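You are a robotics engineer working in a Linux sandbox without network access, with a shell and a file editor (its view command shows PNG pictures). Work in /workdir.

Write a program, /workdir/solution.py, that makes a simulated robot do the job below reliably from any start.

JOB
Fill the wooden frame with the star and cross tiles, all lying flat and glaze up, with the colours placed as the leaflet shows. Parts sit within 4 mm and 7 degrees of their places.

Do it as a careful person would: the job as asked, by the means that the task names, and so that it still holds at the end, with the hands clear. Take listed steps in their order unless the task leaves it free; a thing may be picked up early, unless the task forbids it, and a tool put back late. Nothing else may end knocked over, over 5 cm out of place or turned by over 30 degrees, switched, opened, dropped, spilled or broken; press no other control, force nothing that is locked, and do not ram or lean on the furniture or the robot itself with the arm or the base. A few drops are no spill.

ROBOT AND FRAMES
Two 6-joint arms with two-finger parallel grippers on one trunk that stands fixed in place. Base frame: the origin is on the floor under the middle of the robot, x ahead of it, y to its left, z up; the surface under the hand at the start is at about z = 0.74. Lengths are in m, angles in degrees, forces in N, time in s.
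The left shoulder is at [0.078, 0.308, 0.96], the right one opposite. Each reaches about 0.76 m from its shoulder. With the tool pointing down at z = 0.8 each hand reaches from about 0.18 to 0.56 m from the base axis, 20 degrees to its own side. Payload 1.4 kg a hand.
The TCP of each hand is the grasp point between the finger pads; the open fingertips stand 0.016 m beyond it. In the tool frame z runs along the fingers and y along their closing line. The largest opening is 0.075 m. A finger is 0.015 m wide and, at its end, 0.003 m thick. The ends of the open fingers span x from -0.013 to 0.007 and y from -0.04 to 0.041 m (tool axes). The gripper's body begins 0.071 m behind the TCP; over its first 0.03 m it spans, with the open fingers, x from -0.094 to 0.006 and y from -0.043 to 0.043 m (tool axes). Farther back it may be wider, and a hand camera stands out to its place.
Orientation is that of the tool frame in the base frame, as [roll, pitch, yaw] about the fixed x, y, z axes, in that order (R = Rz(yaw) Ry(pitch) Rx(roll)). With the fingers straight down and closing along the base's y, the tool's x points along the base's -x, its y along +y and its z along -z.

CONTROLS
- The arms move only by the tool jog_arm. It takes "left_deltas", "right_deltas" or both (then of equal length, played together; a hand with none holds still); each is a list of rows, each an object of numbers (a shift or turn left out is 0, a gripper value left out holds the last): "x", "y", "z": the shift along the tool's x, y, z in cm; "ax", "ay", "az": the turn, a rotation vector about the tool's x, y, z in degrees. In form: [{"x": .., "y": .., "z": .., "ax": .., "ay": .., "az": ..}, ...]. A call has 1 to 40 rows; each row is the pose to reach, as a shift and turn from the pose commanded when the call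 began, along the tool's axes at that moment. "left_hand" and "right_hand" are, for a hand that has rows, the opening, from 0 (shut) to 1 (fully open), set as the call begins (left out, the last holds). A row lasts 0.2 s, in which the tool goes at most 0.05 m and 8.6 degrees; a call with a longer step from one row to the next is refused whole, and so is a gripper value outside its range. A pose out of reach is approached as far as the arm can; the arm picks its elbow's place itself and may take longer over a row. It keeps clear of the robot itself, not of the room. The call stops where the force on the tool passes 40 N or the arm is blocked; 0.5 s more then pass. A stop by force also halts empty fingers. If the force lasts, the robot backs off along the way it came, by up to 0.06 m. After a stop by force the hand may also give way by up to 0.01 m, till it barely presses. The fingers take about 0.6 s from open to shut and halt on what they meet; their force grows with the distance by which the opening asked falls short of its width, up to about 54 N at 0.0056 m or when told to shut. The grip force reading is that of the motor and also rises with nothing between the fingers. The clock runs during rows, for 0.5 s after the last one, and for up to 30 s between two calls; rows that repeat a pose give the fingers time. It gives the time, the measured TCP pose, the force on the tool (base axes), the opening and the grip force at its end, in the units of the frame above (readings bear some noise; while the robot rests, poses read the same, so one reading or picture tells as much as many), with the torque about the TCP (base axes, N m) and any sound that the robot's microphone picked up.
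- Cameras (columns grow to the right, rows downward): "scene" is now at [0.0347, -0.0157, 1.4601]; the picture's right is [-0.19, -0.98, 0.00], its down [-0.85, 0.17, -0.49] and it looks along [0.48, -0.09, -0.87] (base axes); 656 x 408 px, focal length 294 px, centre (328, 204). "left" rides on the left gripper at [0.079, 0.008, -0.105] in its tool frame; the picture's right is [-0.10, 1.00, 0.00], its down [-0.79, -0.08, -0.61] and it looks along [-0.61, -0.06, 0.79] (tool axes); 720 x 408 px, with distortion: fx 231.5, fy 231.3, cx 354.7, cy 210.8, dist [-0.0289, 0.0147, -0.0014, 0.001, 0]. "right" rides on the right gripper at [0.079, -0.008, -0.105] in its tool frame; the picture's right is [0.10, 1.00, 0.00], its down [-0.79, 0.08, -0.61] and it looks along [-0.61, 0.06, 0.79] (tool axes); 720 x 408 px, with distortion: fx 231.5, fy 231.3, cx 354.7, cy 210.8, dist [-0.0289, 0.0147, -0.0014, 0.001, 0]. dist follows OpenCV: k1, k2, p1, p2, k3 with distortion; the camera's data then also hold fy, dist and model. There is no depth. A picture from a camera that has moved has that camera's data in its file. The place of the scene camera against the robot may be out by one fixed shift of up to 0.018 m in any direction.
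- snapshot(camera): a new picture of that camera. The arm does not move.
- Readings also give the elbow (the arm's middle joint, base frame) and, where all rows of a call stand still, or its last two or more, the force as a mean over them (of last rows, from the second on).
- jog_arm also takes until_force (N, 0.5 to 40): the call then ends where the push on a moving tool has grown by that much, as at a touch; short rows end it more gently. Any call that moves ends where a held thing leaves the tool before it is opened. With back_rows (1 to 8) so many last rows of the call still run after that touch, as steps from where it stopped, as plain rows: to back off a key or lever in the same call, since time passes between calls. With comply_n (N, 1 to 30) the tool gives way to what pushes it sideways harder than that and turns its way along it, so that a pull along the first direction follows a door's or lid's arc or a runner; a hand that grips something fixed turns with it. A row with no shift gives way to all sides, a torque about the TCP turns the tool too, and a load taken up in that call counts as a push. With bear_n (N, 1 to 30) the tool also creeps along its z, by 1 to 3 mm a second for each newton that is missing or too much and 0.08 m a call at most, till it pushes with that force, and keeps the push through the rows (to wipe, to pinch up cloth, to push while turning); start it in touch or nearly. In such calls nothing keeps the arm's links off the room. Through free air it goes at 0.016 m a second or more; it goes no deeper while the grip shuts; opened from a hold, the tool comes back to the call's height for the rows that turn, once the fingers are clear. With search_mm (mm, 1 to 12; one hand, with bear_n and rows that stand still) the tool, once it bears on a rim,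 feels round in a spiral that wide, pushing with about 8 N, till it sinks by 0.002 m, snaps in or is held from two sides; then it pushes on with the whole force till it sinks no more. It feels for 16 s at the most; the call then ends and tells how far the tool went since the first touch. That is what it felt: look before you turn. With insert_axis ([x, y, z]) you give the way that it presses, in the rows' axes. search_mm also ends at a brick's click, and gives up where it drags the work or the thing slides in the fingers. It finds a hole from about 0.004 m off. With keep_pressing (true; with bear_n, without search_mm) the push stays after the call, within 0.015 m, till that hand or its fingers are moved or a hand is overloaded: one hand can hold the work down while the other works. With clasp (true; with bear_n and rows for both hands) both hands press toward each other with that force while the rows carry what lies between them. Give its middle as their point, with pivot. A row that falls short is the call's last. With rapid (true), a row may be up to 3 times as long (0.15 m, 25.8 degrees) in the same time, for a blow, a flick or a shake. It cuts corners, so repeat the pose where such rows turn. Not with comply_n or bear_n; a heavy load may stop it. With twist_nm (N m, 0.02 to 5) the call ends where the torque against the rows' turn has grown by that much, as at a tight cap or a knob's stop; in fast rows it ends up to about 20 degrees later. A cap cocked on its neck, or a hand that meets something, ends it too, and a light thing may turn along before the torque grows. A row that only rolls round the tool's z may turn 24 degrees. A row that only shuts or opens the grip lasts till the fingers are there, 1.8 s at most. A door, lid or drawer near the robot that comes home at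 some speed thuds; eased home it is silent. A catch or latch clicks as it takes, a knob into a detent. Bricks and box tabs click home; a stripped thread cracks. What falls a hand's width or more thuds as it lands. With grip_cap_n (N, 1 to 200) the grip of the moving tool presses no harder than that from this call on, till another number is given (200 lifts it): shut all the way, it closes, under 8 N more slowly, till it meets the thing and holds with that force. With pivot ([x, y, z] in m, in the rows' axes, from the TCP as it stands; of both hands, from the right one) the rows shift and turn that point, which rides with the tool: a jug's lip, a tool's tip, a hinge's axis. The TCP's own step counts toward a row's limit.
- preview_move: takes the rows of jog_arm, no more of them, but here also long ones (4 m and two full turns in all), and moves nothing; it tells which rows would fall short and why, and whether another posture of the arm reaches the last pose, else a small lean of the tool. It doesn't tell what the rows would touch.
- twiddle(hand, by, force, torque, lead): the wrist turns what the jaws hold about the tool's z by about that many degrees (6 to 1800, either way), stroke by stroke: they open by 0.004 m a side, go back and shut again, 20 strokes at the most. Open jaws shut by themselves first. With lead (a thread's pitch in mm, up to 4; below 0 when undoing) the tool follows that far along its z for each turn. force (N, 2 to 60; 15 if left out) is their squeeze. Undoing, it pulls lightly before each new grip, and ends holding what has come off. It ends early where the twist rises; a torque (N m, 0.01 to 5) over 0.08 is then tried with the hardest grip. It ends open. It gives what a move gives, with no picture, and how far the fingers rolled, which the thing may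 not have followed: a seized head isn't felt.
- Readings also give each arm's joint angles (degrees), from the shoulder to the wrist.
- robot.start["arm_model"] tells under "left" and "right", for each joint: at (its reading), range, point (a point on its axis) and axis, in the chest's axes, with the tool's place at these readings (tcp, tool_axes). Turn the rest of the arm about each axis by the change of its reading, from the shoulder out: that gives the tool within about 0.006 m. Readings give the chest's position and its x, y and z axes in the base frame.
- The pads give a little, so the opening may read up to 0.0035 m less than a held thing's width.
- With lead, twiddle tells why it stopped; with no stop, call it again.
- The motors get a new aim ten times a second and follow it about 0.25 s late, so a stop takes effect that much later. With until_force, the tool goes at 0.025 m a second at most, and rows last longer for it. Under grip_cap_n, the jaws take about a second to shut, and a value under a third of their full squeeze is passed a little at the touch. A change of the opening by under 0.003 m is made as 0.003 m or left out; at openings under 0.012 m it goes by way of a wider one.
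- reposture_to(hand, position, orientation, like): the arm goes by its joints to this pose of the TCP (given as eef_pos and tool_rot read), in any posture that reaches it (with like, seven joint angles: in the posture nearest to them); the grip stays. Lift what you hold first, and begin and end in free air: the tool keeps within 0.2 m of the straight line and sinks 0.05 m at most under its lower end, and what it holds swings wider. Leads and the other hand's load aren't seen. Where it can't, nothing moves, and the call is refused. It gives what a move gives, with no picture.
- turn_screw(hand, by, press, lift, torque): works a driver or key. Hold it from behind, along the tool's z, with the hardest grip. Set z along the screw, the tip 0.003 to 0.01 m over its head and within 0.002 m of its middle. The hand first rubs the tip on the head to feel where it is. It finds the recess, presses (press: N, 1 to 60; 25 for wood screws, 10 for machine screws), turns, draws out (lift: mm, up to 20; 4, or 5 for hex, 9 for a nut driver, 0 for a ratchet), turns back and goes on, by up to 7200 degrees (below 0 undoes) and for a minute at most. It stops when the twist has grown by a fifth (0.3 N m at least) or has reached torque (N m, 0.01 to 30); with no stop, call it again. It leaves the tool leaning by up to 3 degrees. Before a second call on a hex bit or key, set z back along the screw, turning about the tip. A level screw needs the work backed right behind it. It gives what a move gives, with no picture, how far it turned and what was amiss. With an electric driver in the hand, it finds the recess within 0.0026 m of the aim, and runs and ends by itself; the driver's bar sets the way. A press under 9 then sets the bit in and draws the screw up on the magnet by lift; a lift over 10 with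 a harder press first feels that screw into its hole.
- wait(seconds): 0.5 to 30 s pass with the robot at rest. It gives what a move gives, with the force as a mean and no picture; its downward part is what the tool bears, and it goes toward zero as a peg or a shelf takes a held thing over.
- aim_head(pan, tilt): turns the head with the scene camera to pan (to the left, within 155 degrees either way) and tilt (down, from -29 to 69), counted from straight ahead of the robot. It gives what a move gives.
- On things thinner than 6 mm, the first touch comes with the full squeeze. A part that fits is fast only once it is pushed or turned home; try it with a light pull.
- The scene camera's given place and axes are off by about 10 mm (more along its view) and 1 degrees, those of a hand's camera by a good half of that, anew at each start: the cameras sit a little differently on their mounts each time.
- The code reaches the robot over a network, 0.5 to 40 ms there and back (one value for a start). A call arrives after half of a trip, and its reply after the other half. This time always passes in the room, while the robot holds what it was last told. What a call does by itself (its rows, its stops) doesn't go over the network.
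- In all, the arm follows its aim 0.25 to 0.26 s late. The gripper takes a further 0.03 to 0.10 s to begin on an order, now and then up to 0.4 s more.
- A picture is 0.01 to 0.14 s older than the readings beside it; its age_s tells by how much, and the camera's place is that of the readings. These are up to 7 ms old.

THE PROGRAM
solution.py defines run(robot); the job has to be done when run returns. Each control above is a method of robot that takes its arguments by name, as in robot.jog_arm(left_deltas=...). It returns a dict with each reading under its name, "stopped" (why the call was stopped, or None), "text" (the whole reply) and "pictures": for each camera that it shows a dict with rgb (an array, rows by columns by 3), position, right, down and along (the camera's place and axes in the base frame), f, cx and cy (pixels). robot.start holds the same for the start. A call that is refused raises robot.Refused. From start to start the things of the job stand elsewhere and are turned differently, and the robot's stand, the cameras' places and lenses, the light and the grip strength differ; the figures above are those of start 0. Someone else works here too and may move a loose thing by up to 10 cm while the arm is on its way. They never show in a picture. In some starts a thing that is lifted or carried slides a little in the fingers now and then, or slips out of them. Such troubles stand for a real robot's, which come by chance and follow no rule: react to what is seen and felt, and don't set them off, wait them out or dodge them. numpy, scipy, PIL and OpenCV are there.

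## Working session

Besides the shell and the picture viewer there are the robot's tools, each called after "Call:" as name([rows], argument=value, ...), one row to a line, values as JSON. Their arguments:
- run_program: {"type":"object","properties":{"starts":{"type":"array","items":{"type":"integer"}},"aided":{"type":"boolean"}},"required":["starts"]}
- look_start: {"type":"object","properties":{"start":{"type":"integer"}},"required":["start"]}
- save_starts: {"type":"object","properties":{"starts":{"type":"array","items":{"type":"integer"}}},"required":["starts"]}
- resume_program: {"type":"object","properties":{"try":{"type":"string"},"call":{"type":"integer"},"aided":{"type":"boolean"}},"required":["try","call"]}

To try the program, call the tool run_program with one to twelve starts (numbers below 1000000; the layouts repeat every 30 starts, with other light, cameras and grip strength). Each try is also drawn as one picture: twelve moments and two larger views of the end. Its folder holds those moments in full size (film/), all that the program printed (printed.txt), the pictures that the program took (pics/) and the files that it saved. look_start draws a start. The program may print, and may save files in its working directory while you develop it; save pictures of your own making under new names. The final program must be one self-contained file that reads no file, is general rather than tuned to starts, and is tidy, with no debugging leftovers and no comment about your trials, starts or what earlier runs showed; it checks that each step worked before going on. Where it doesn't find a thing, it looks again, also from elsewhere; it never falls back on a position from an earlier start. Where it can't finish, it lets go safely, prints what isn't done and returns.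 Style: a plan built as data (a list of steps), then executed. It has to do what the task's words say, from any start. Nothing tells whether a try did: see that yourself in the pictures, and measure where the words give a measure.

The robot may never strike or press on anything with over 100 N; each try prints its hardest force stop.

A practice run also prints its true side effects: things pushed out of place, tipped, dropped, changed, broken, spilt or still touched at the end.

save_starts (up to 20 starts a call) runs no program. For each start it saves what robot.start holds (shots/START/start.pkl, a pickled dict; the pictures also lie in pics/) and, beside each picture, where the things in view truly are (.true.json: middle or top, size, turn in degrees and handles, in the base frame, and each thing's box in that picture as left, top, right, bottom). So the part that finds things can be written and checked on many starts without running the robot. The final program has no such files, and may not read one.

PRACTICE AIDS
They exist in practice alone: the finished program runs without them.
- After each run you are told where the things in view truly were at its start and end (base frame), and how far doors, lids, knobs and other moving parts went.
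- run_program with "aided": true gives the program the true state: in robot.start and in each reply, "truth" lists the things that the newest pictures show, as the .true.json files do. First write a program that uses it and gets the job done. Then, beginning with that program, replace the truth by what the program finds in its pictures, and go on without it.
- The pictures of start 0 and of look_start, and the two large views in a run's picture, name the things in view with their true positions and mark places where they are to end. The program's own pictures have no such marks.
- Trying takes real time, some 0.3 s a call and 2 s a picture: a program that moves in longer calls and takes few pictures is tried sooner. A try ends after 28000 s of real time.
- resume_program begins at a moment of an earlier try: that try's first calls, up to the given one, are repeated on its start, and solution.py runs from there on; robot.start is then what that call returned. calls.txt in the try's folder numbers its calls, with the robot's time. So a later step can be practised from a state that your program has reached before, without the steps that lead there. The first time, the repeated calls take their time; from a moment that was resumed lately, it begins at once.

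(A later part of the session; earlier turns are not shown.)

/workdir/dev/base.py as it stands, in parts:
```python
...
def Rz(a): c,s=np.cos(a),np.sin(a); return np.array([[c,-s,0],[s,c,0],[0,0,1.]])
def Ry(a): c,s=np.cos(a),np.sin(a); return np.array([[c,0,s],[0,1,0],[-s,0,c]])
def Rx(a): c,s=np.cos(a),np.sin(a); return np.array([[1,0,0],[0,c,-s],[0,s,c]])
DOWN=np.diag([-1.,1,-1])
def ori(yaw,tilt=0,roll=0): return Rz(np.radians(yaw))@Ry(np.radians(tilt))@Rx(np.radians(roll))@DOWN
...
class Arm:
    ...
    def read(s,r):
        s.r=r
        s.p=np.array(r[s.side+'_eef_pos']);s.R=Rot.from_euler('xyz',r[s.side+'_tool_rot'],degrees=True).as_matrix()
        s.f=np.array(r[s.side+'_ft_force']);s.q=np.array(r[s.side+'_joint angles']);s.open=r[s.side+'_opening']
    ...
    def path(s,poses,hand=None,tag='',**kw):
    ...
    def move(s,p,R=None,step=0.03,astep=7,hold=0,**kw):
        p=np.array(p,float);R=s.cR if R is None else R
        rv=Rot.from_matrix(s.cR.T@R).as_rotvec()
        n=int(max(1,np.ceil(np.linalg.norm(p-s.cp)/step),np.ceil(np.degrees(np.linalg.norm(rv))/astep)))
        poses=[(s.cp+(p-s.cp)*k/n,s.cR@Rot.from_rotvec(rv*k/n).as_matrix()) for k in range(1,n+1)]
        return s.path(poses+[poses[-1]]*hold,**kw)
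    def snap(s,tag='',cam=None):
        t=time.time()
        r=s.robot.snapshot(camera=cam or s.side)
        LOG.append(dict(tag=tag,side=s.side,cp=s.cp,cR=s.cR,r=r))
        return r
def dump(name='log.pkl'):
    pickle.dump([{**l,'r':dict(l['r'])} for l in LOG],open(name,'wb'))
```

View /workdir/dev/a.png

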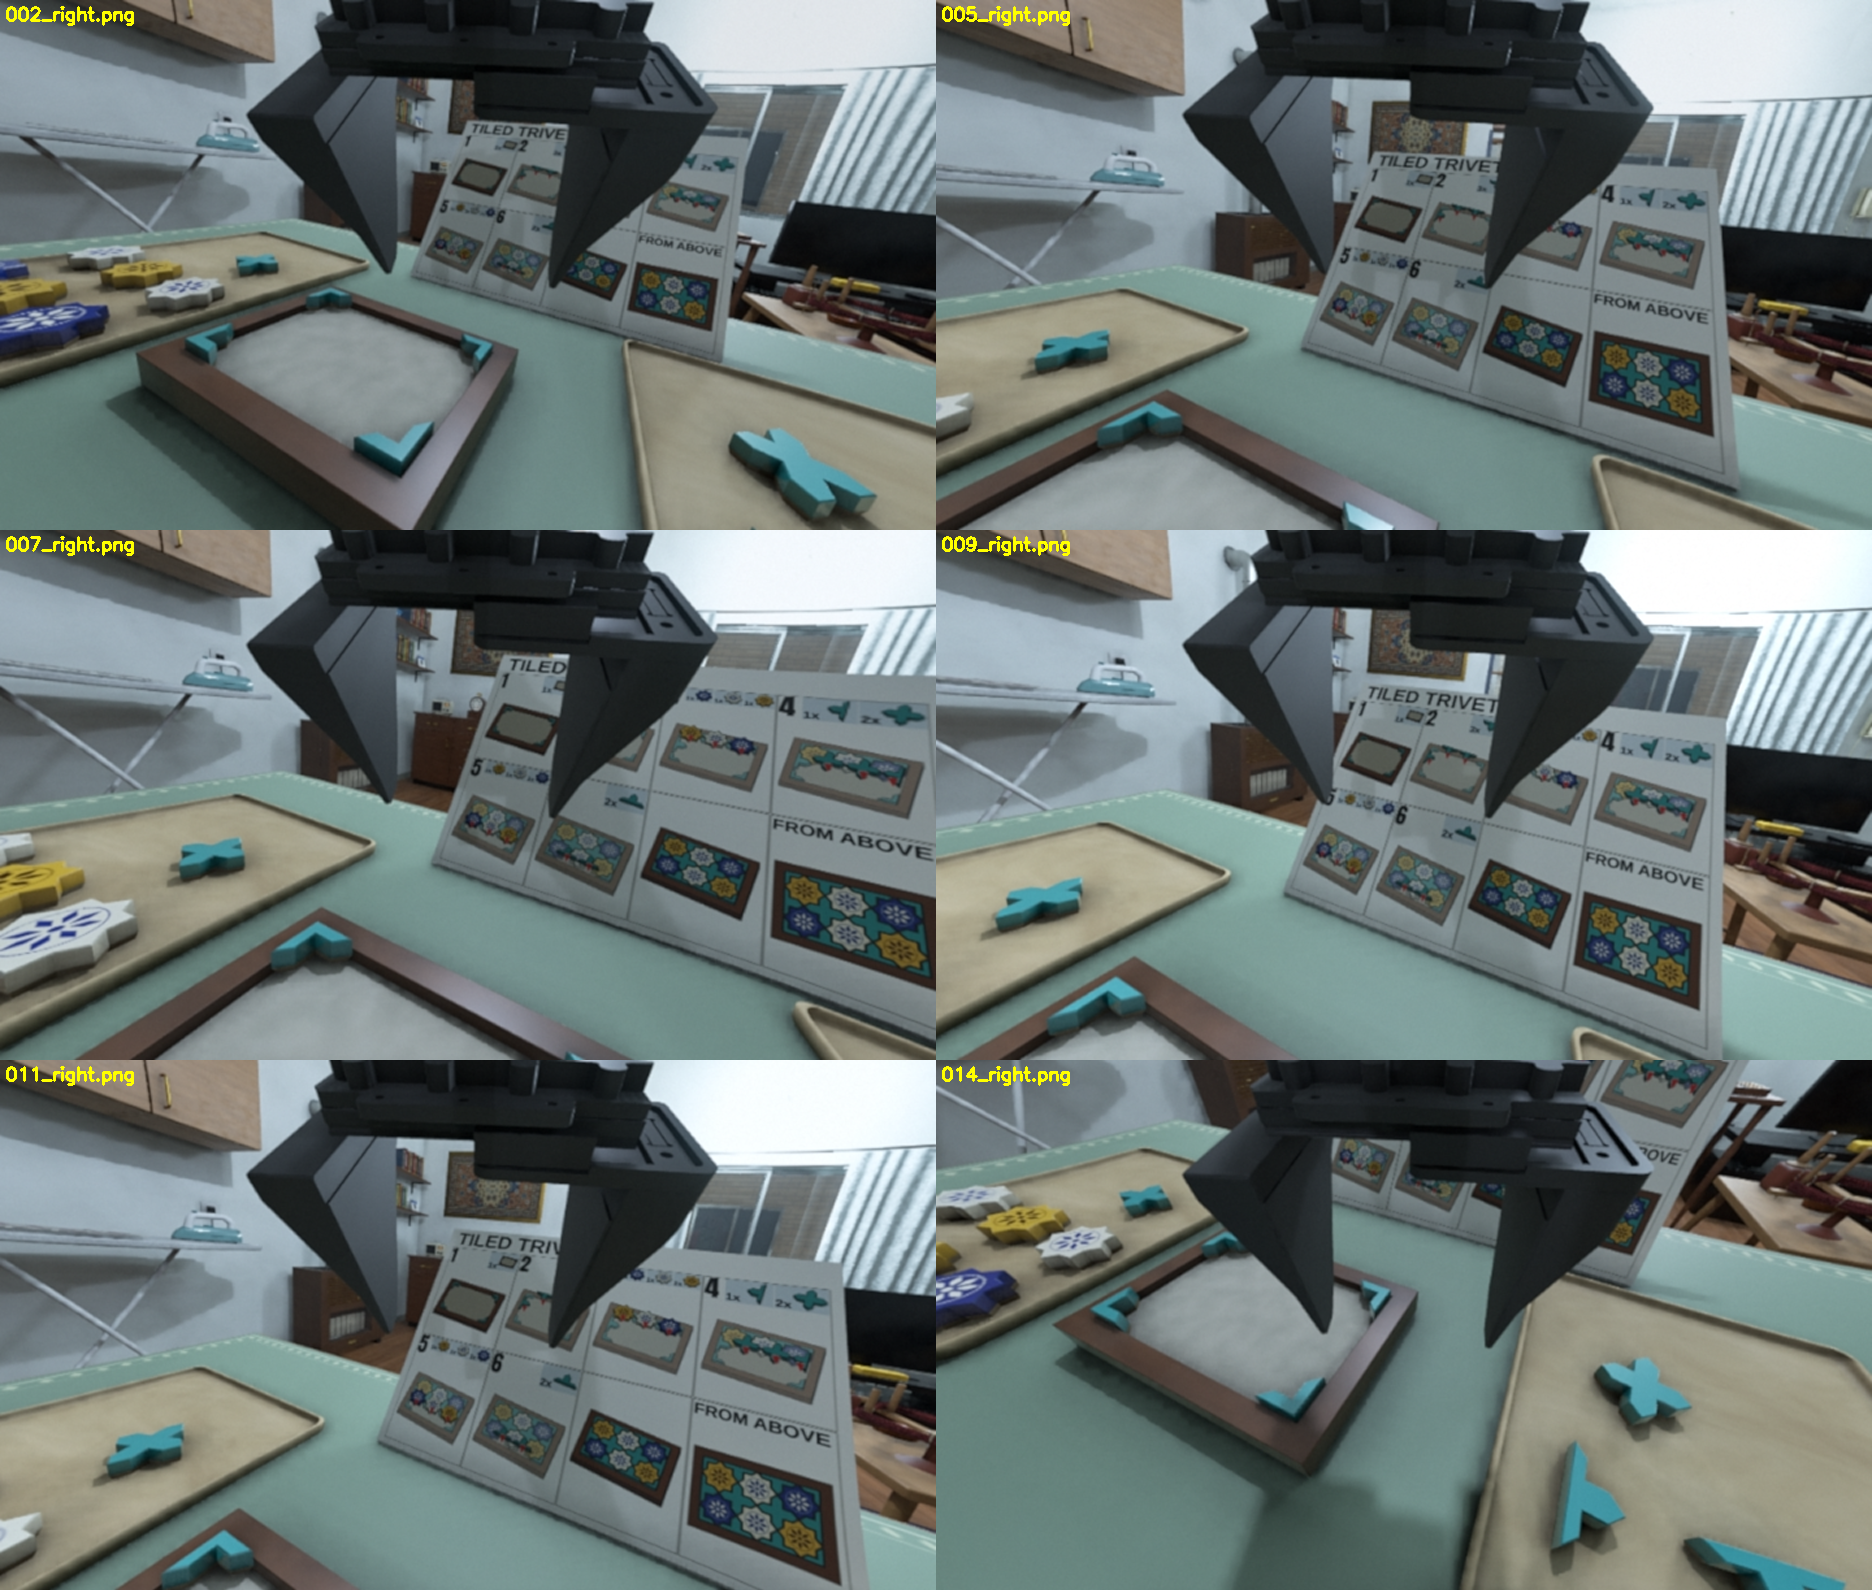

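View /workdir/dev/b.png

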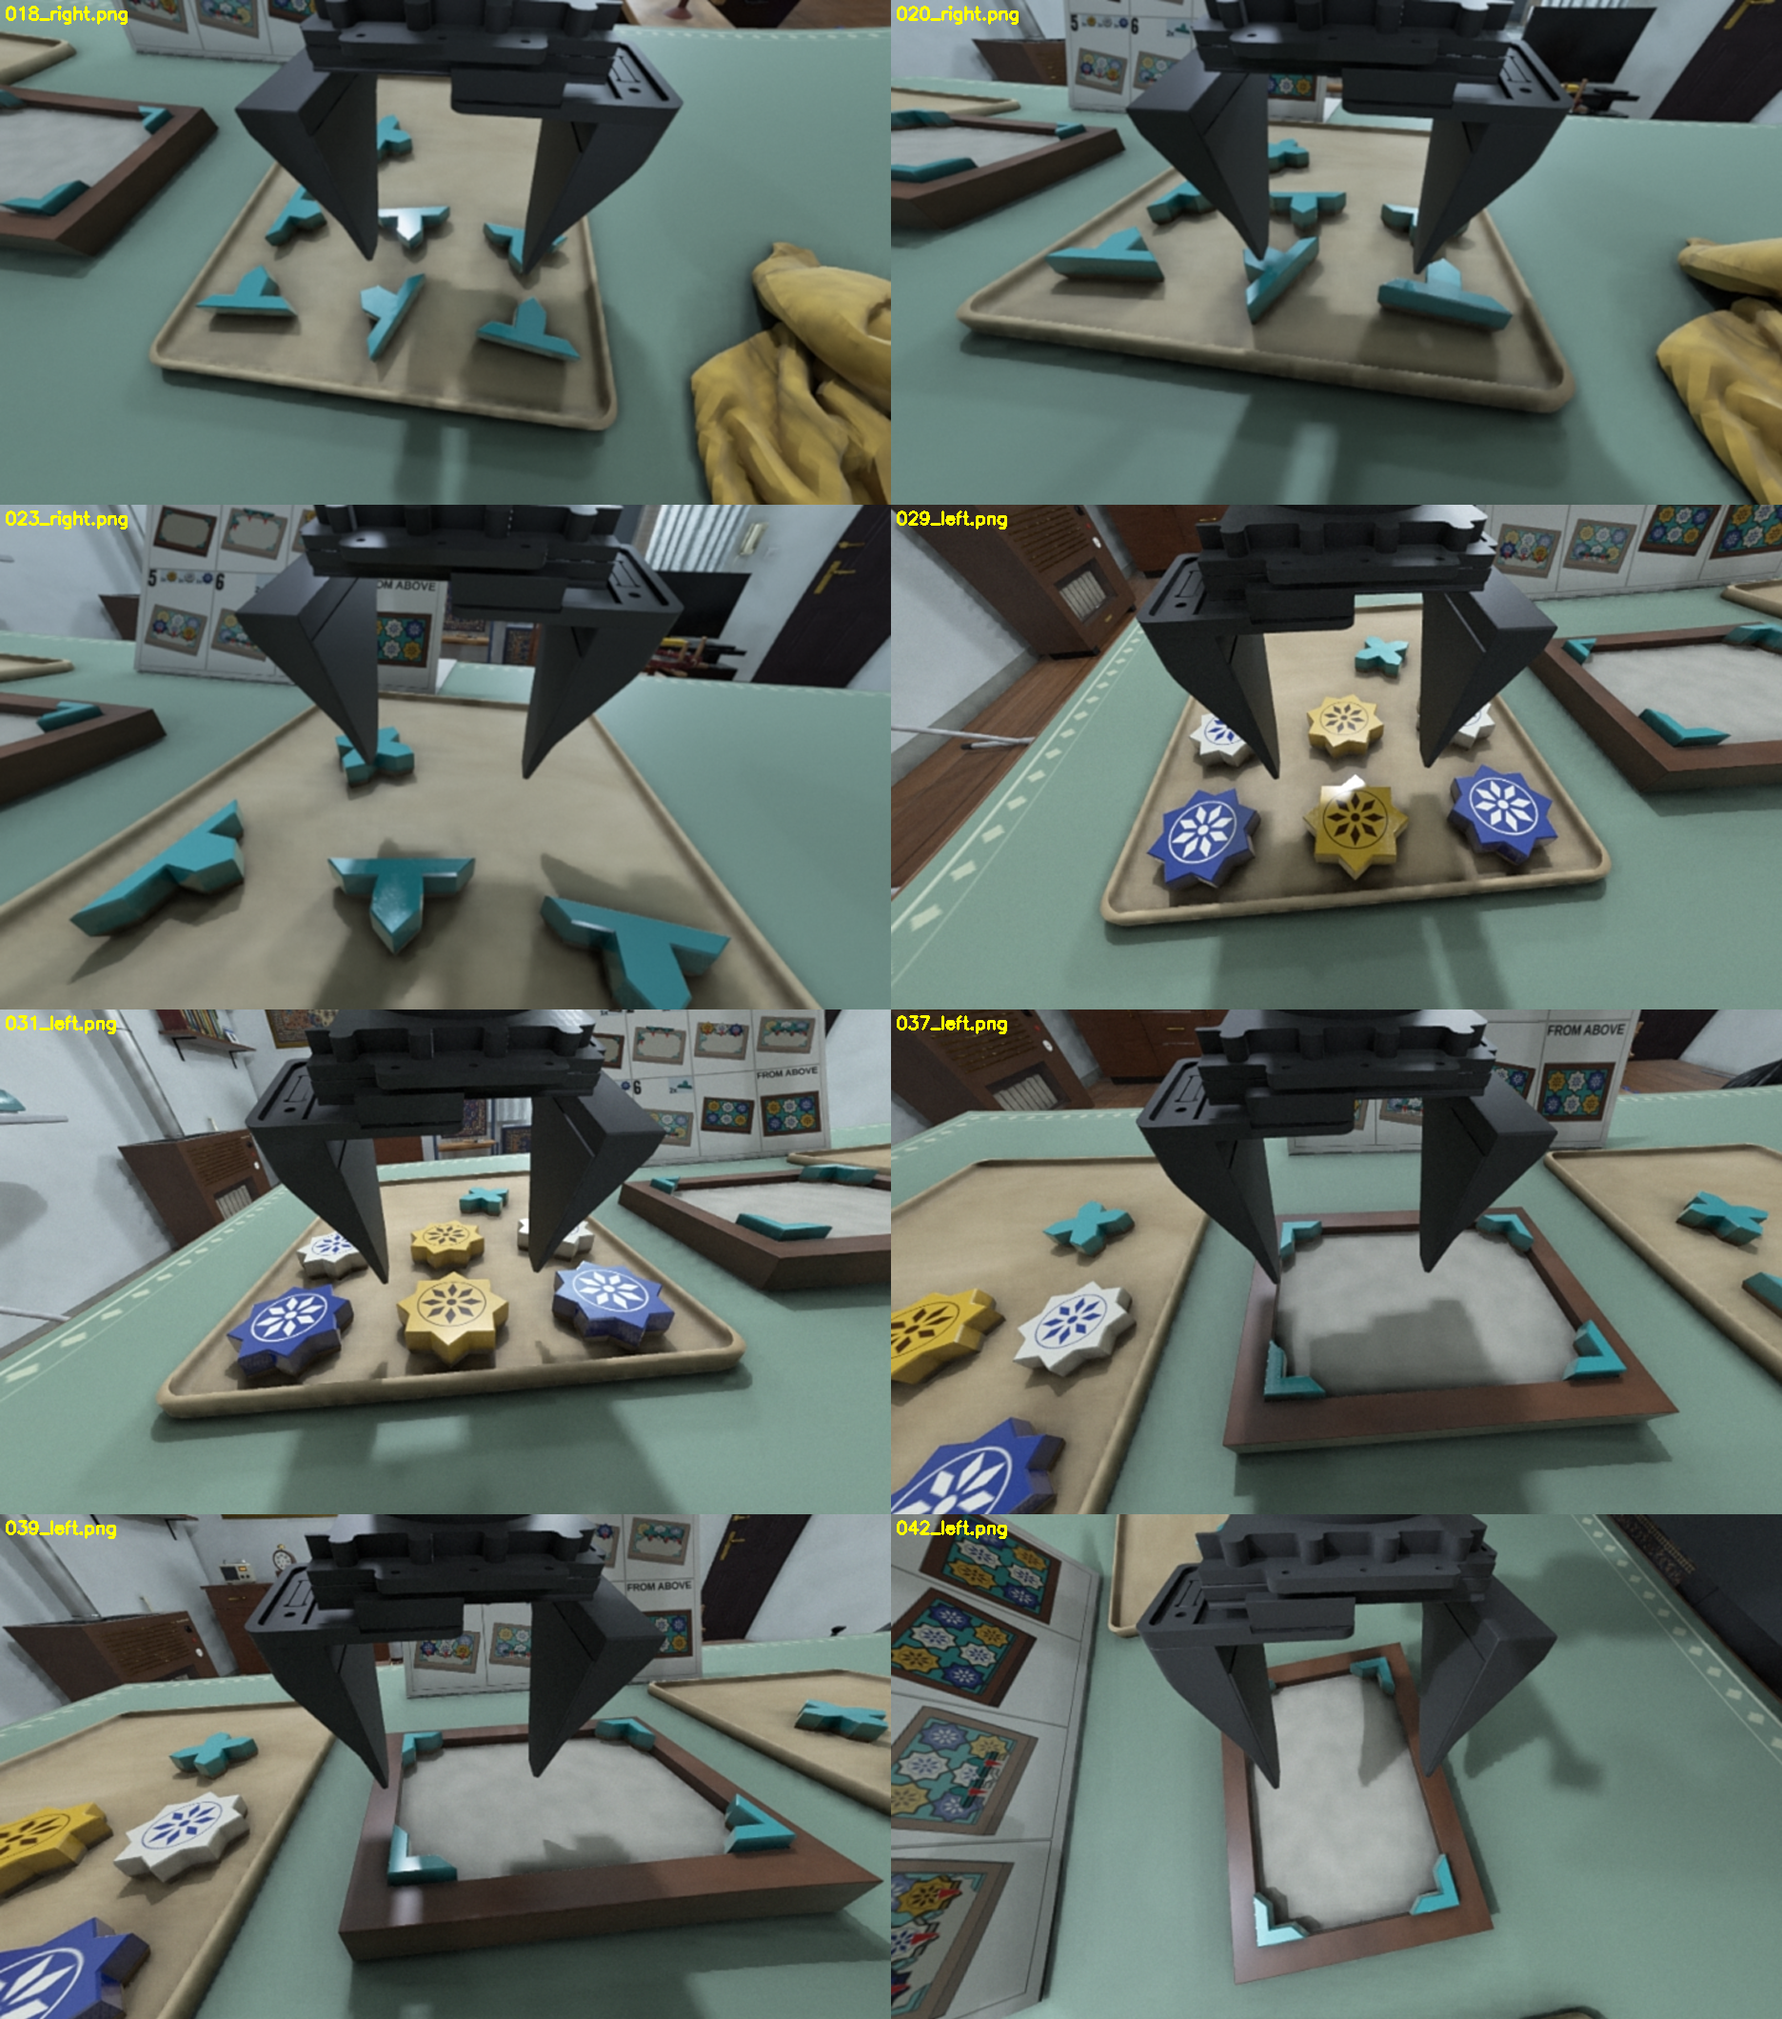

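```bash
cd /workdir; cat > dev/crop.py <<'E'
import sys,cv2,numpy as np
# crop.py out scale gamma  file:x0,y0,x1,y1 ... (coords in rotated image)
out,sc,g=sys.argv[1],float(sys.argv[2]),float(sys.argv[3])
ims=[]
for a in sys.argv[4:]:
    f,b=a.split(':');x0,y0,x1,y1=map(int,b.split(','))
    im=cv2.imread(f)
    if 'scene' not in f and 'film' not in f: im=im[::-1,::-1]
    im=(255*(im[y0:y1,x0:x1]/255.)**g).astype(np.uint8)
    ims.append(cv2.resize(im,None,fx=sc,fy=sc,interpolation=cv2.INTER_CUBIC))
w=max(i.shape[1] for i in ims)
cv2.imwrite(out,np.vstack([np.pad(i,((0,4),(0,w-i.shape[1]),(0,0))) for i in ims]))
E
cd runs/004_start4/pics; python3 /workdir/dev/crop.py /workdir/dev/a.png 4.5 0.7 031_left.png:170,190,570,310 023_right.png:40,230,440,380 039_left.png:300,220,700,310;  python3 /workdir/dev/crop.py /workdir/dev/b.png 4.5 0.8 007_right.png:320,100,720,400 042_left.png:20,100,420,400
```

```text
(no output)
```

View /workdir/dev/a.png

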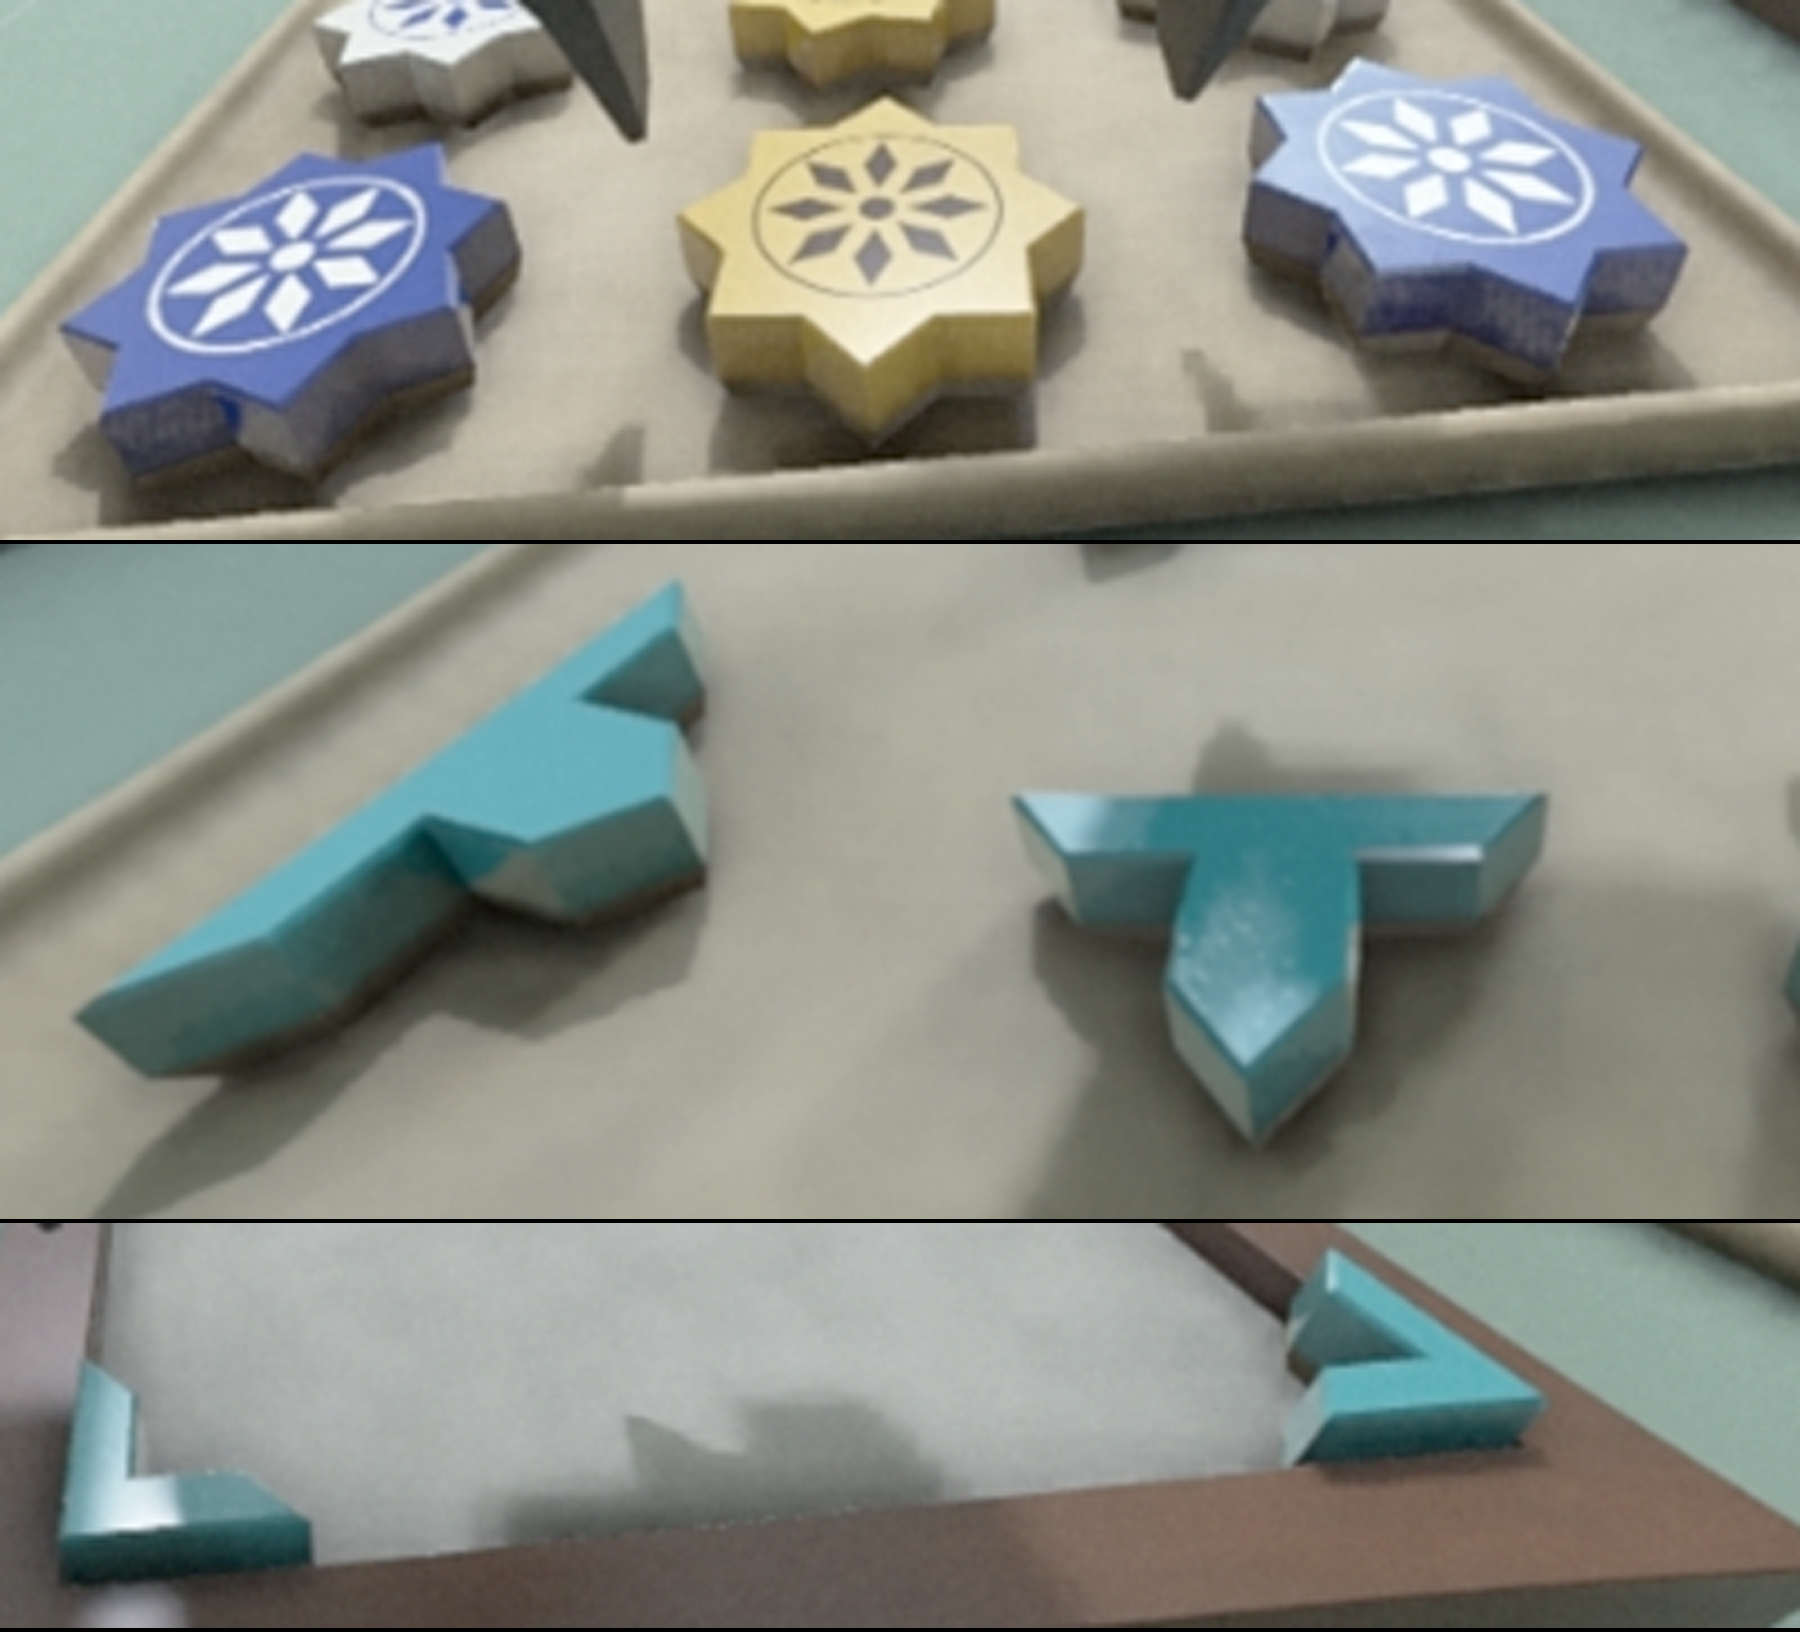

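View /workdir/dev/b.png

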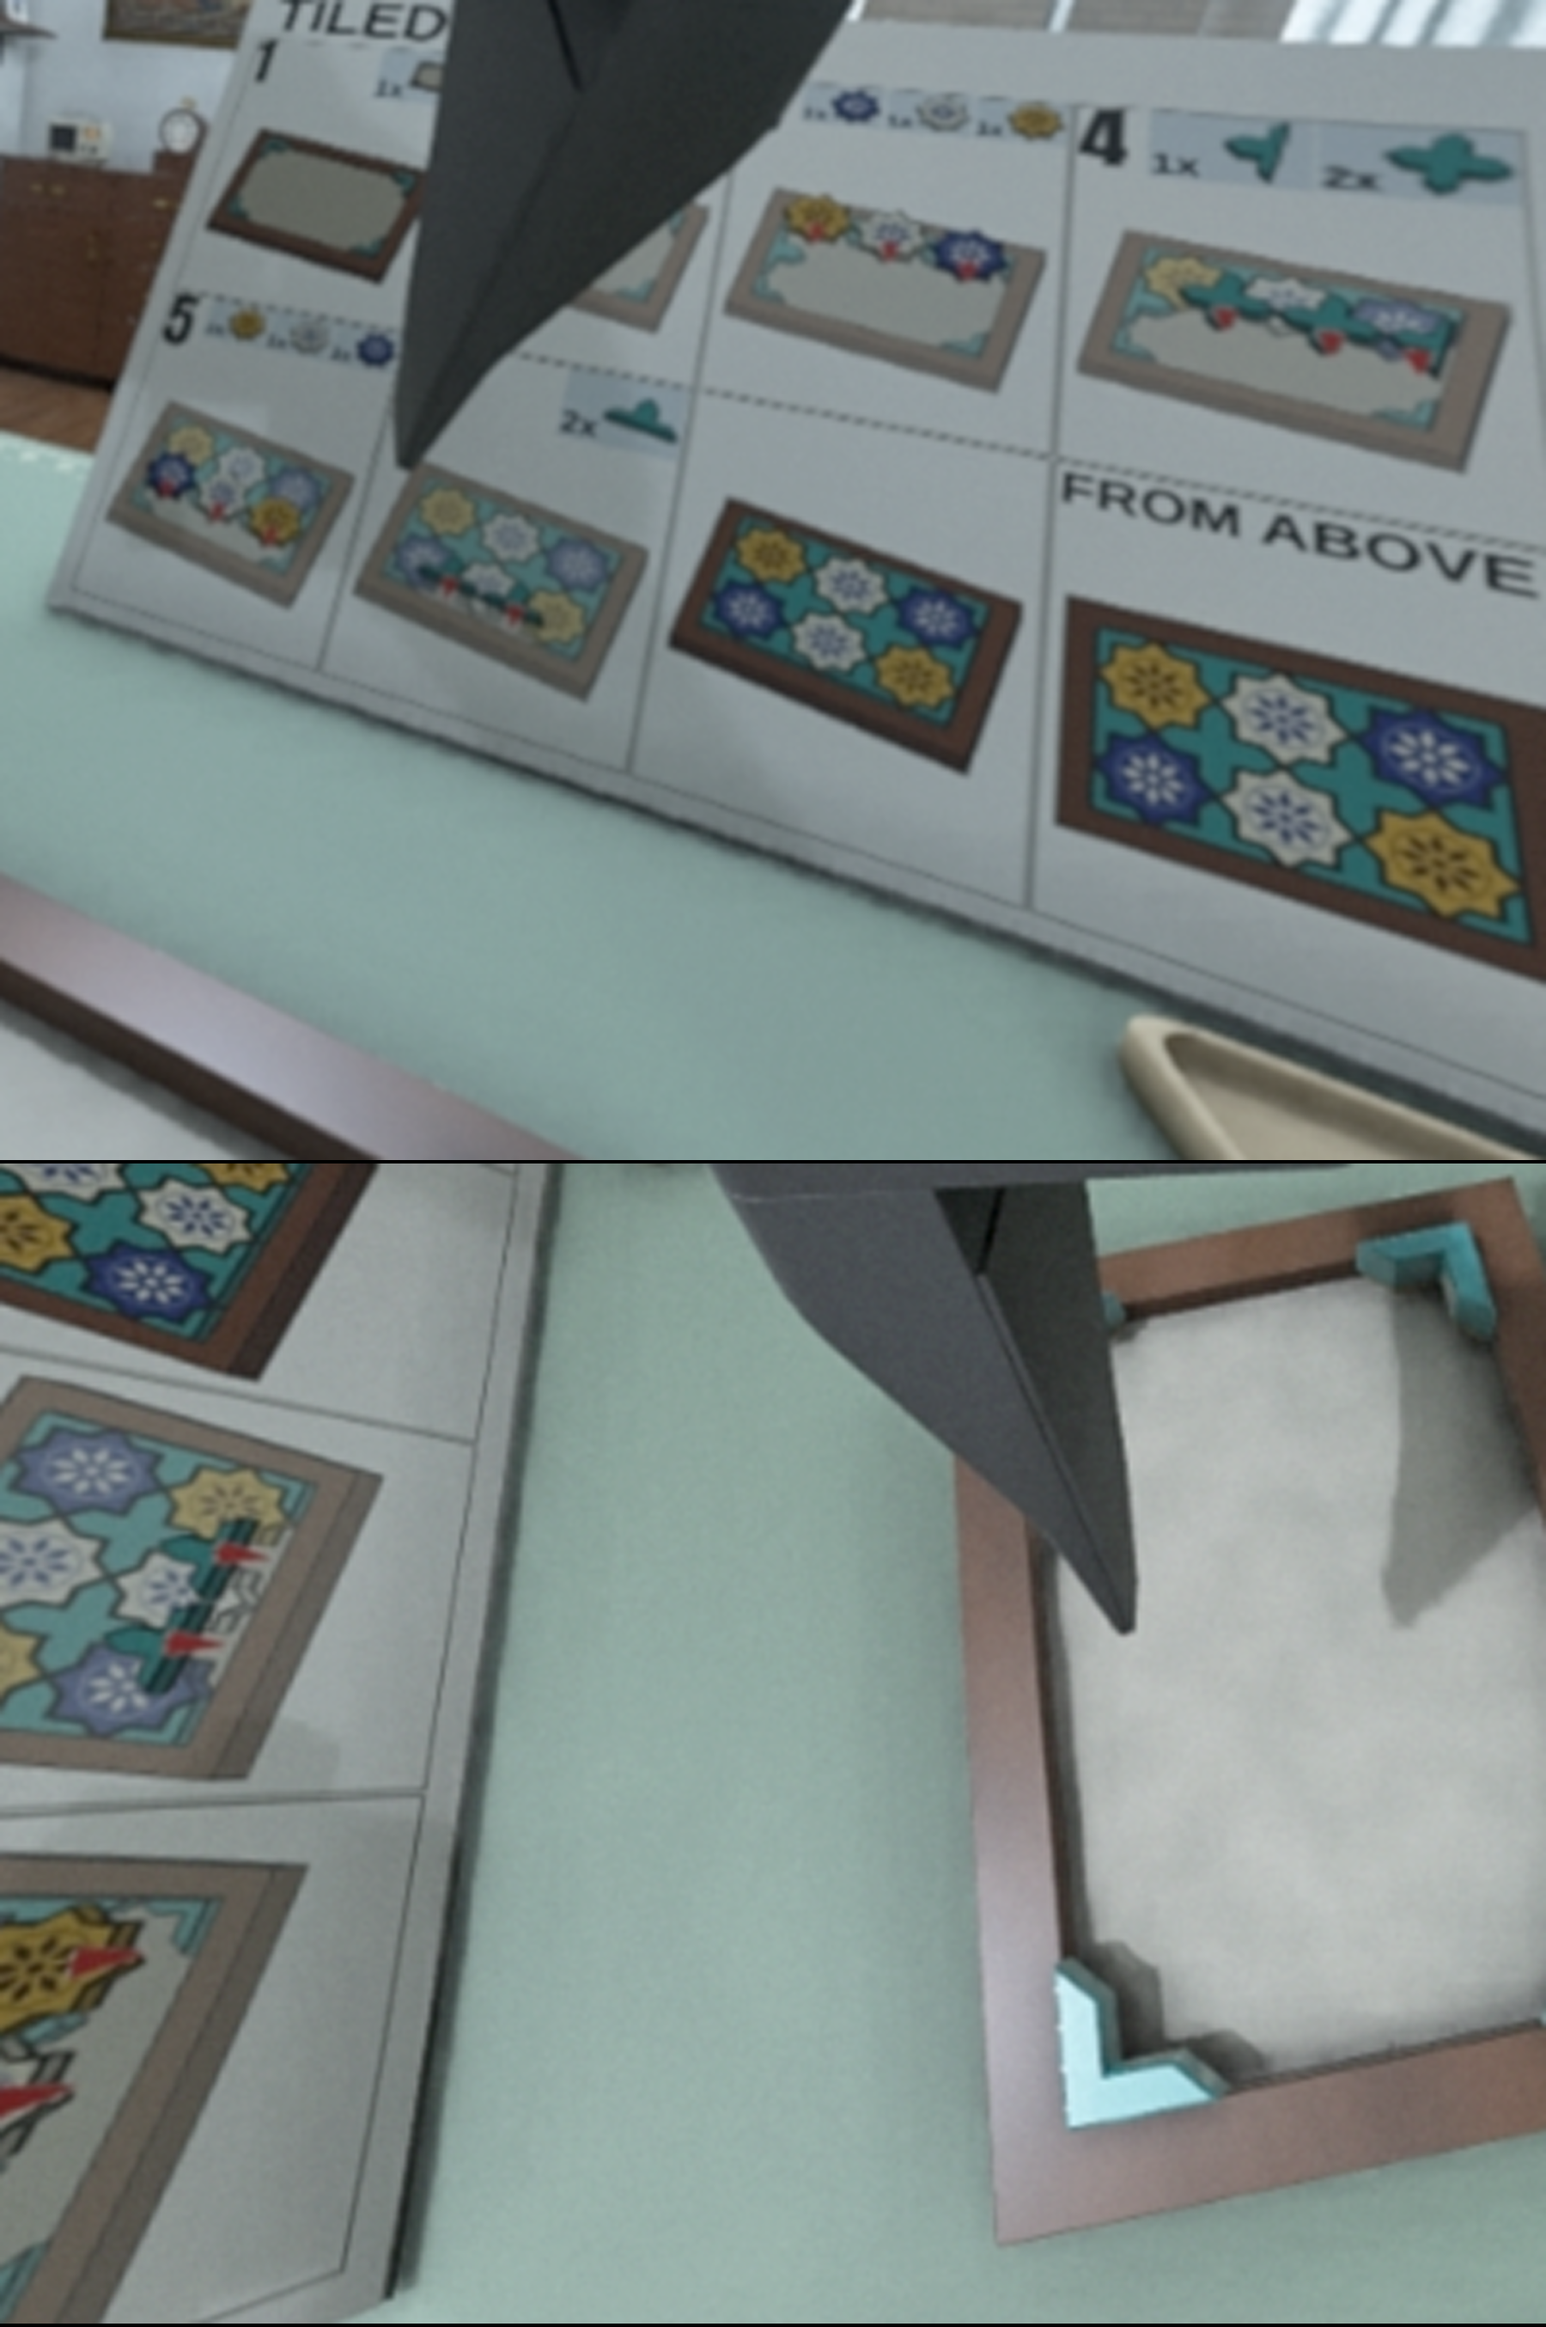

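```bash
cd /workdir; cat >> dev/base.py <<'E'
SH={'left':np.array([0.06,0.3,0.96]),'right':np.array([0.06,-0.3,0.96])}
SG={'left':np.array([-1,1,1,1,-1,-1.]),'right':np.ones(6)}
def fk(side,q):
    q=np.radians(q); pit=q[1]+q[2]+q[3]-np.pi
    r=np.array([.02,0,0])+Ry(q[1])@[0,0,.264]+Ry(q[1]+q[2]-np.pi/2)@[.245,0,.06]+Ry(pit)@[0,0,-.074]
    R=Rz(q[0])@Ry(pit)@Rx(np.pi/2-q[4])@Rz(-q[5])@DOWN
    return SH[side]+Rz(q[0])@r+R@[.044,0,.1663],R
def ik(side,p,R):
    w=p-SH[side]-R@np.array([0.044,0,0.1663])
    q1=np.arctan2(w[1],w[0]);M=Rz(-q1)@R@DOWN;z=M[:,2]
    a=np.arcsin(z[1]); pit=np.arctan2(z[0],z[2]);N=Rx(a)@Ry(-pit)@M
    b=-np.arctan2(N[1,0],N[0,0])
    r=np.hypot(w[0],w[1])-0.02+0.074*np.sin(pit); h=w[2]+0.074*np.cos(pit)
    L1=0.264;L2=np.hypot(.245,.06);d=np.hypot(r,h)
    if d>L1+L2: return None
    g=np.arccos((L1*L1+L2*L2-d*d)/(2*L1*L2));al=np.arccos((L1*L1+d*d-L2*L2)/(2*L1*d))
    q2=np.pi/2-(np.arctan2(h,r)+al);e=(np.pi-g)-(np.pi/2-np.arctan2(.06,.245))
    return np.degrees([q1,q2,np.pi/2+e,np.pi/2+pit-q2-e,np.pi/2+a,b])
def qread(side,r):
    q=np.array(r[side+'_joint angles'])[[0,1,3,4,5,6]]
    if side=='left': q=np.array([-q[0],q[1],q[2],q[3],180-q[4],-q[5]])
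    return q
E
cat > dev/e2.py <<'E'
def run(robot):
    L,Rr=Arm(robot,'left'),Arm(robot,'right')
    print(robot.preview_move(left_deltas=[dict(x=-60)]))
    def rep(A,p,R):
        r=robot.reposture_to(hand=A.side,position=[float(v) for v in p],orientation=[float(v) for v in Rot.from_matrix(R).as_euler('xyz',degrees=True)])
        A.read(r);A.cp,A.cR=np.array(p),R
        print('rep',r['clock'],A.p-A.cp,qread(A.side,r)-ik(A.side,A.cp,R),r['text'][:200])
    for A,sg in ((L,1),(Rr,-1)):
        rep(A,[0.28,0.15*sg,0.86],ori(0,10))
        for o in (1,.75,.5,.25,0,1):
            A.move(A.cp,hand=o,hold=4,tag='open');A.snap('fing')
        A.move([0.44,0.08+0.03*sg,0.84],ori(-20*sg,-3),tag='go')
        q0=ik(A.side,A.cp,A.cR)
        amp=np.array([1.5,2,2,4,3,3.])
        seq=list(np.arange(0,1.01,.2))+list(np.arange(.8,-1.01,-.2))+list(np.arange(-.8,1.01,.2))
        for k,s in enumerate(seq):
            q=q0+amp*s*np.array([1,1,-1,1,1,1])
            A.path([fk(A.side,q)],tag='stair')
            if A is L: A.snap('stair')
        r=robot.wait(seconds=5);print(qread(A.side,r)-qread(A.side,A.r))
        A.move([0.28,0.35*sg,0.95],ori(0,0))
    dump()
E
cat dev/base.py dev/e2.py > solution.py
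```

```text
(no output)
```

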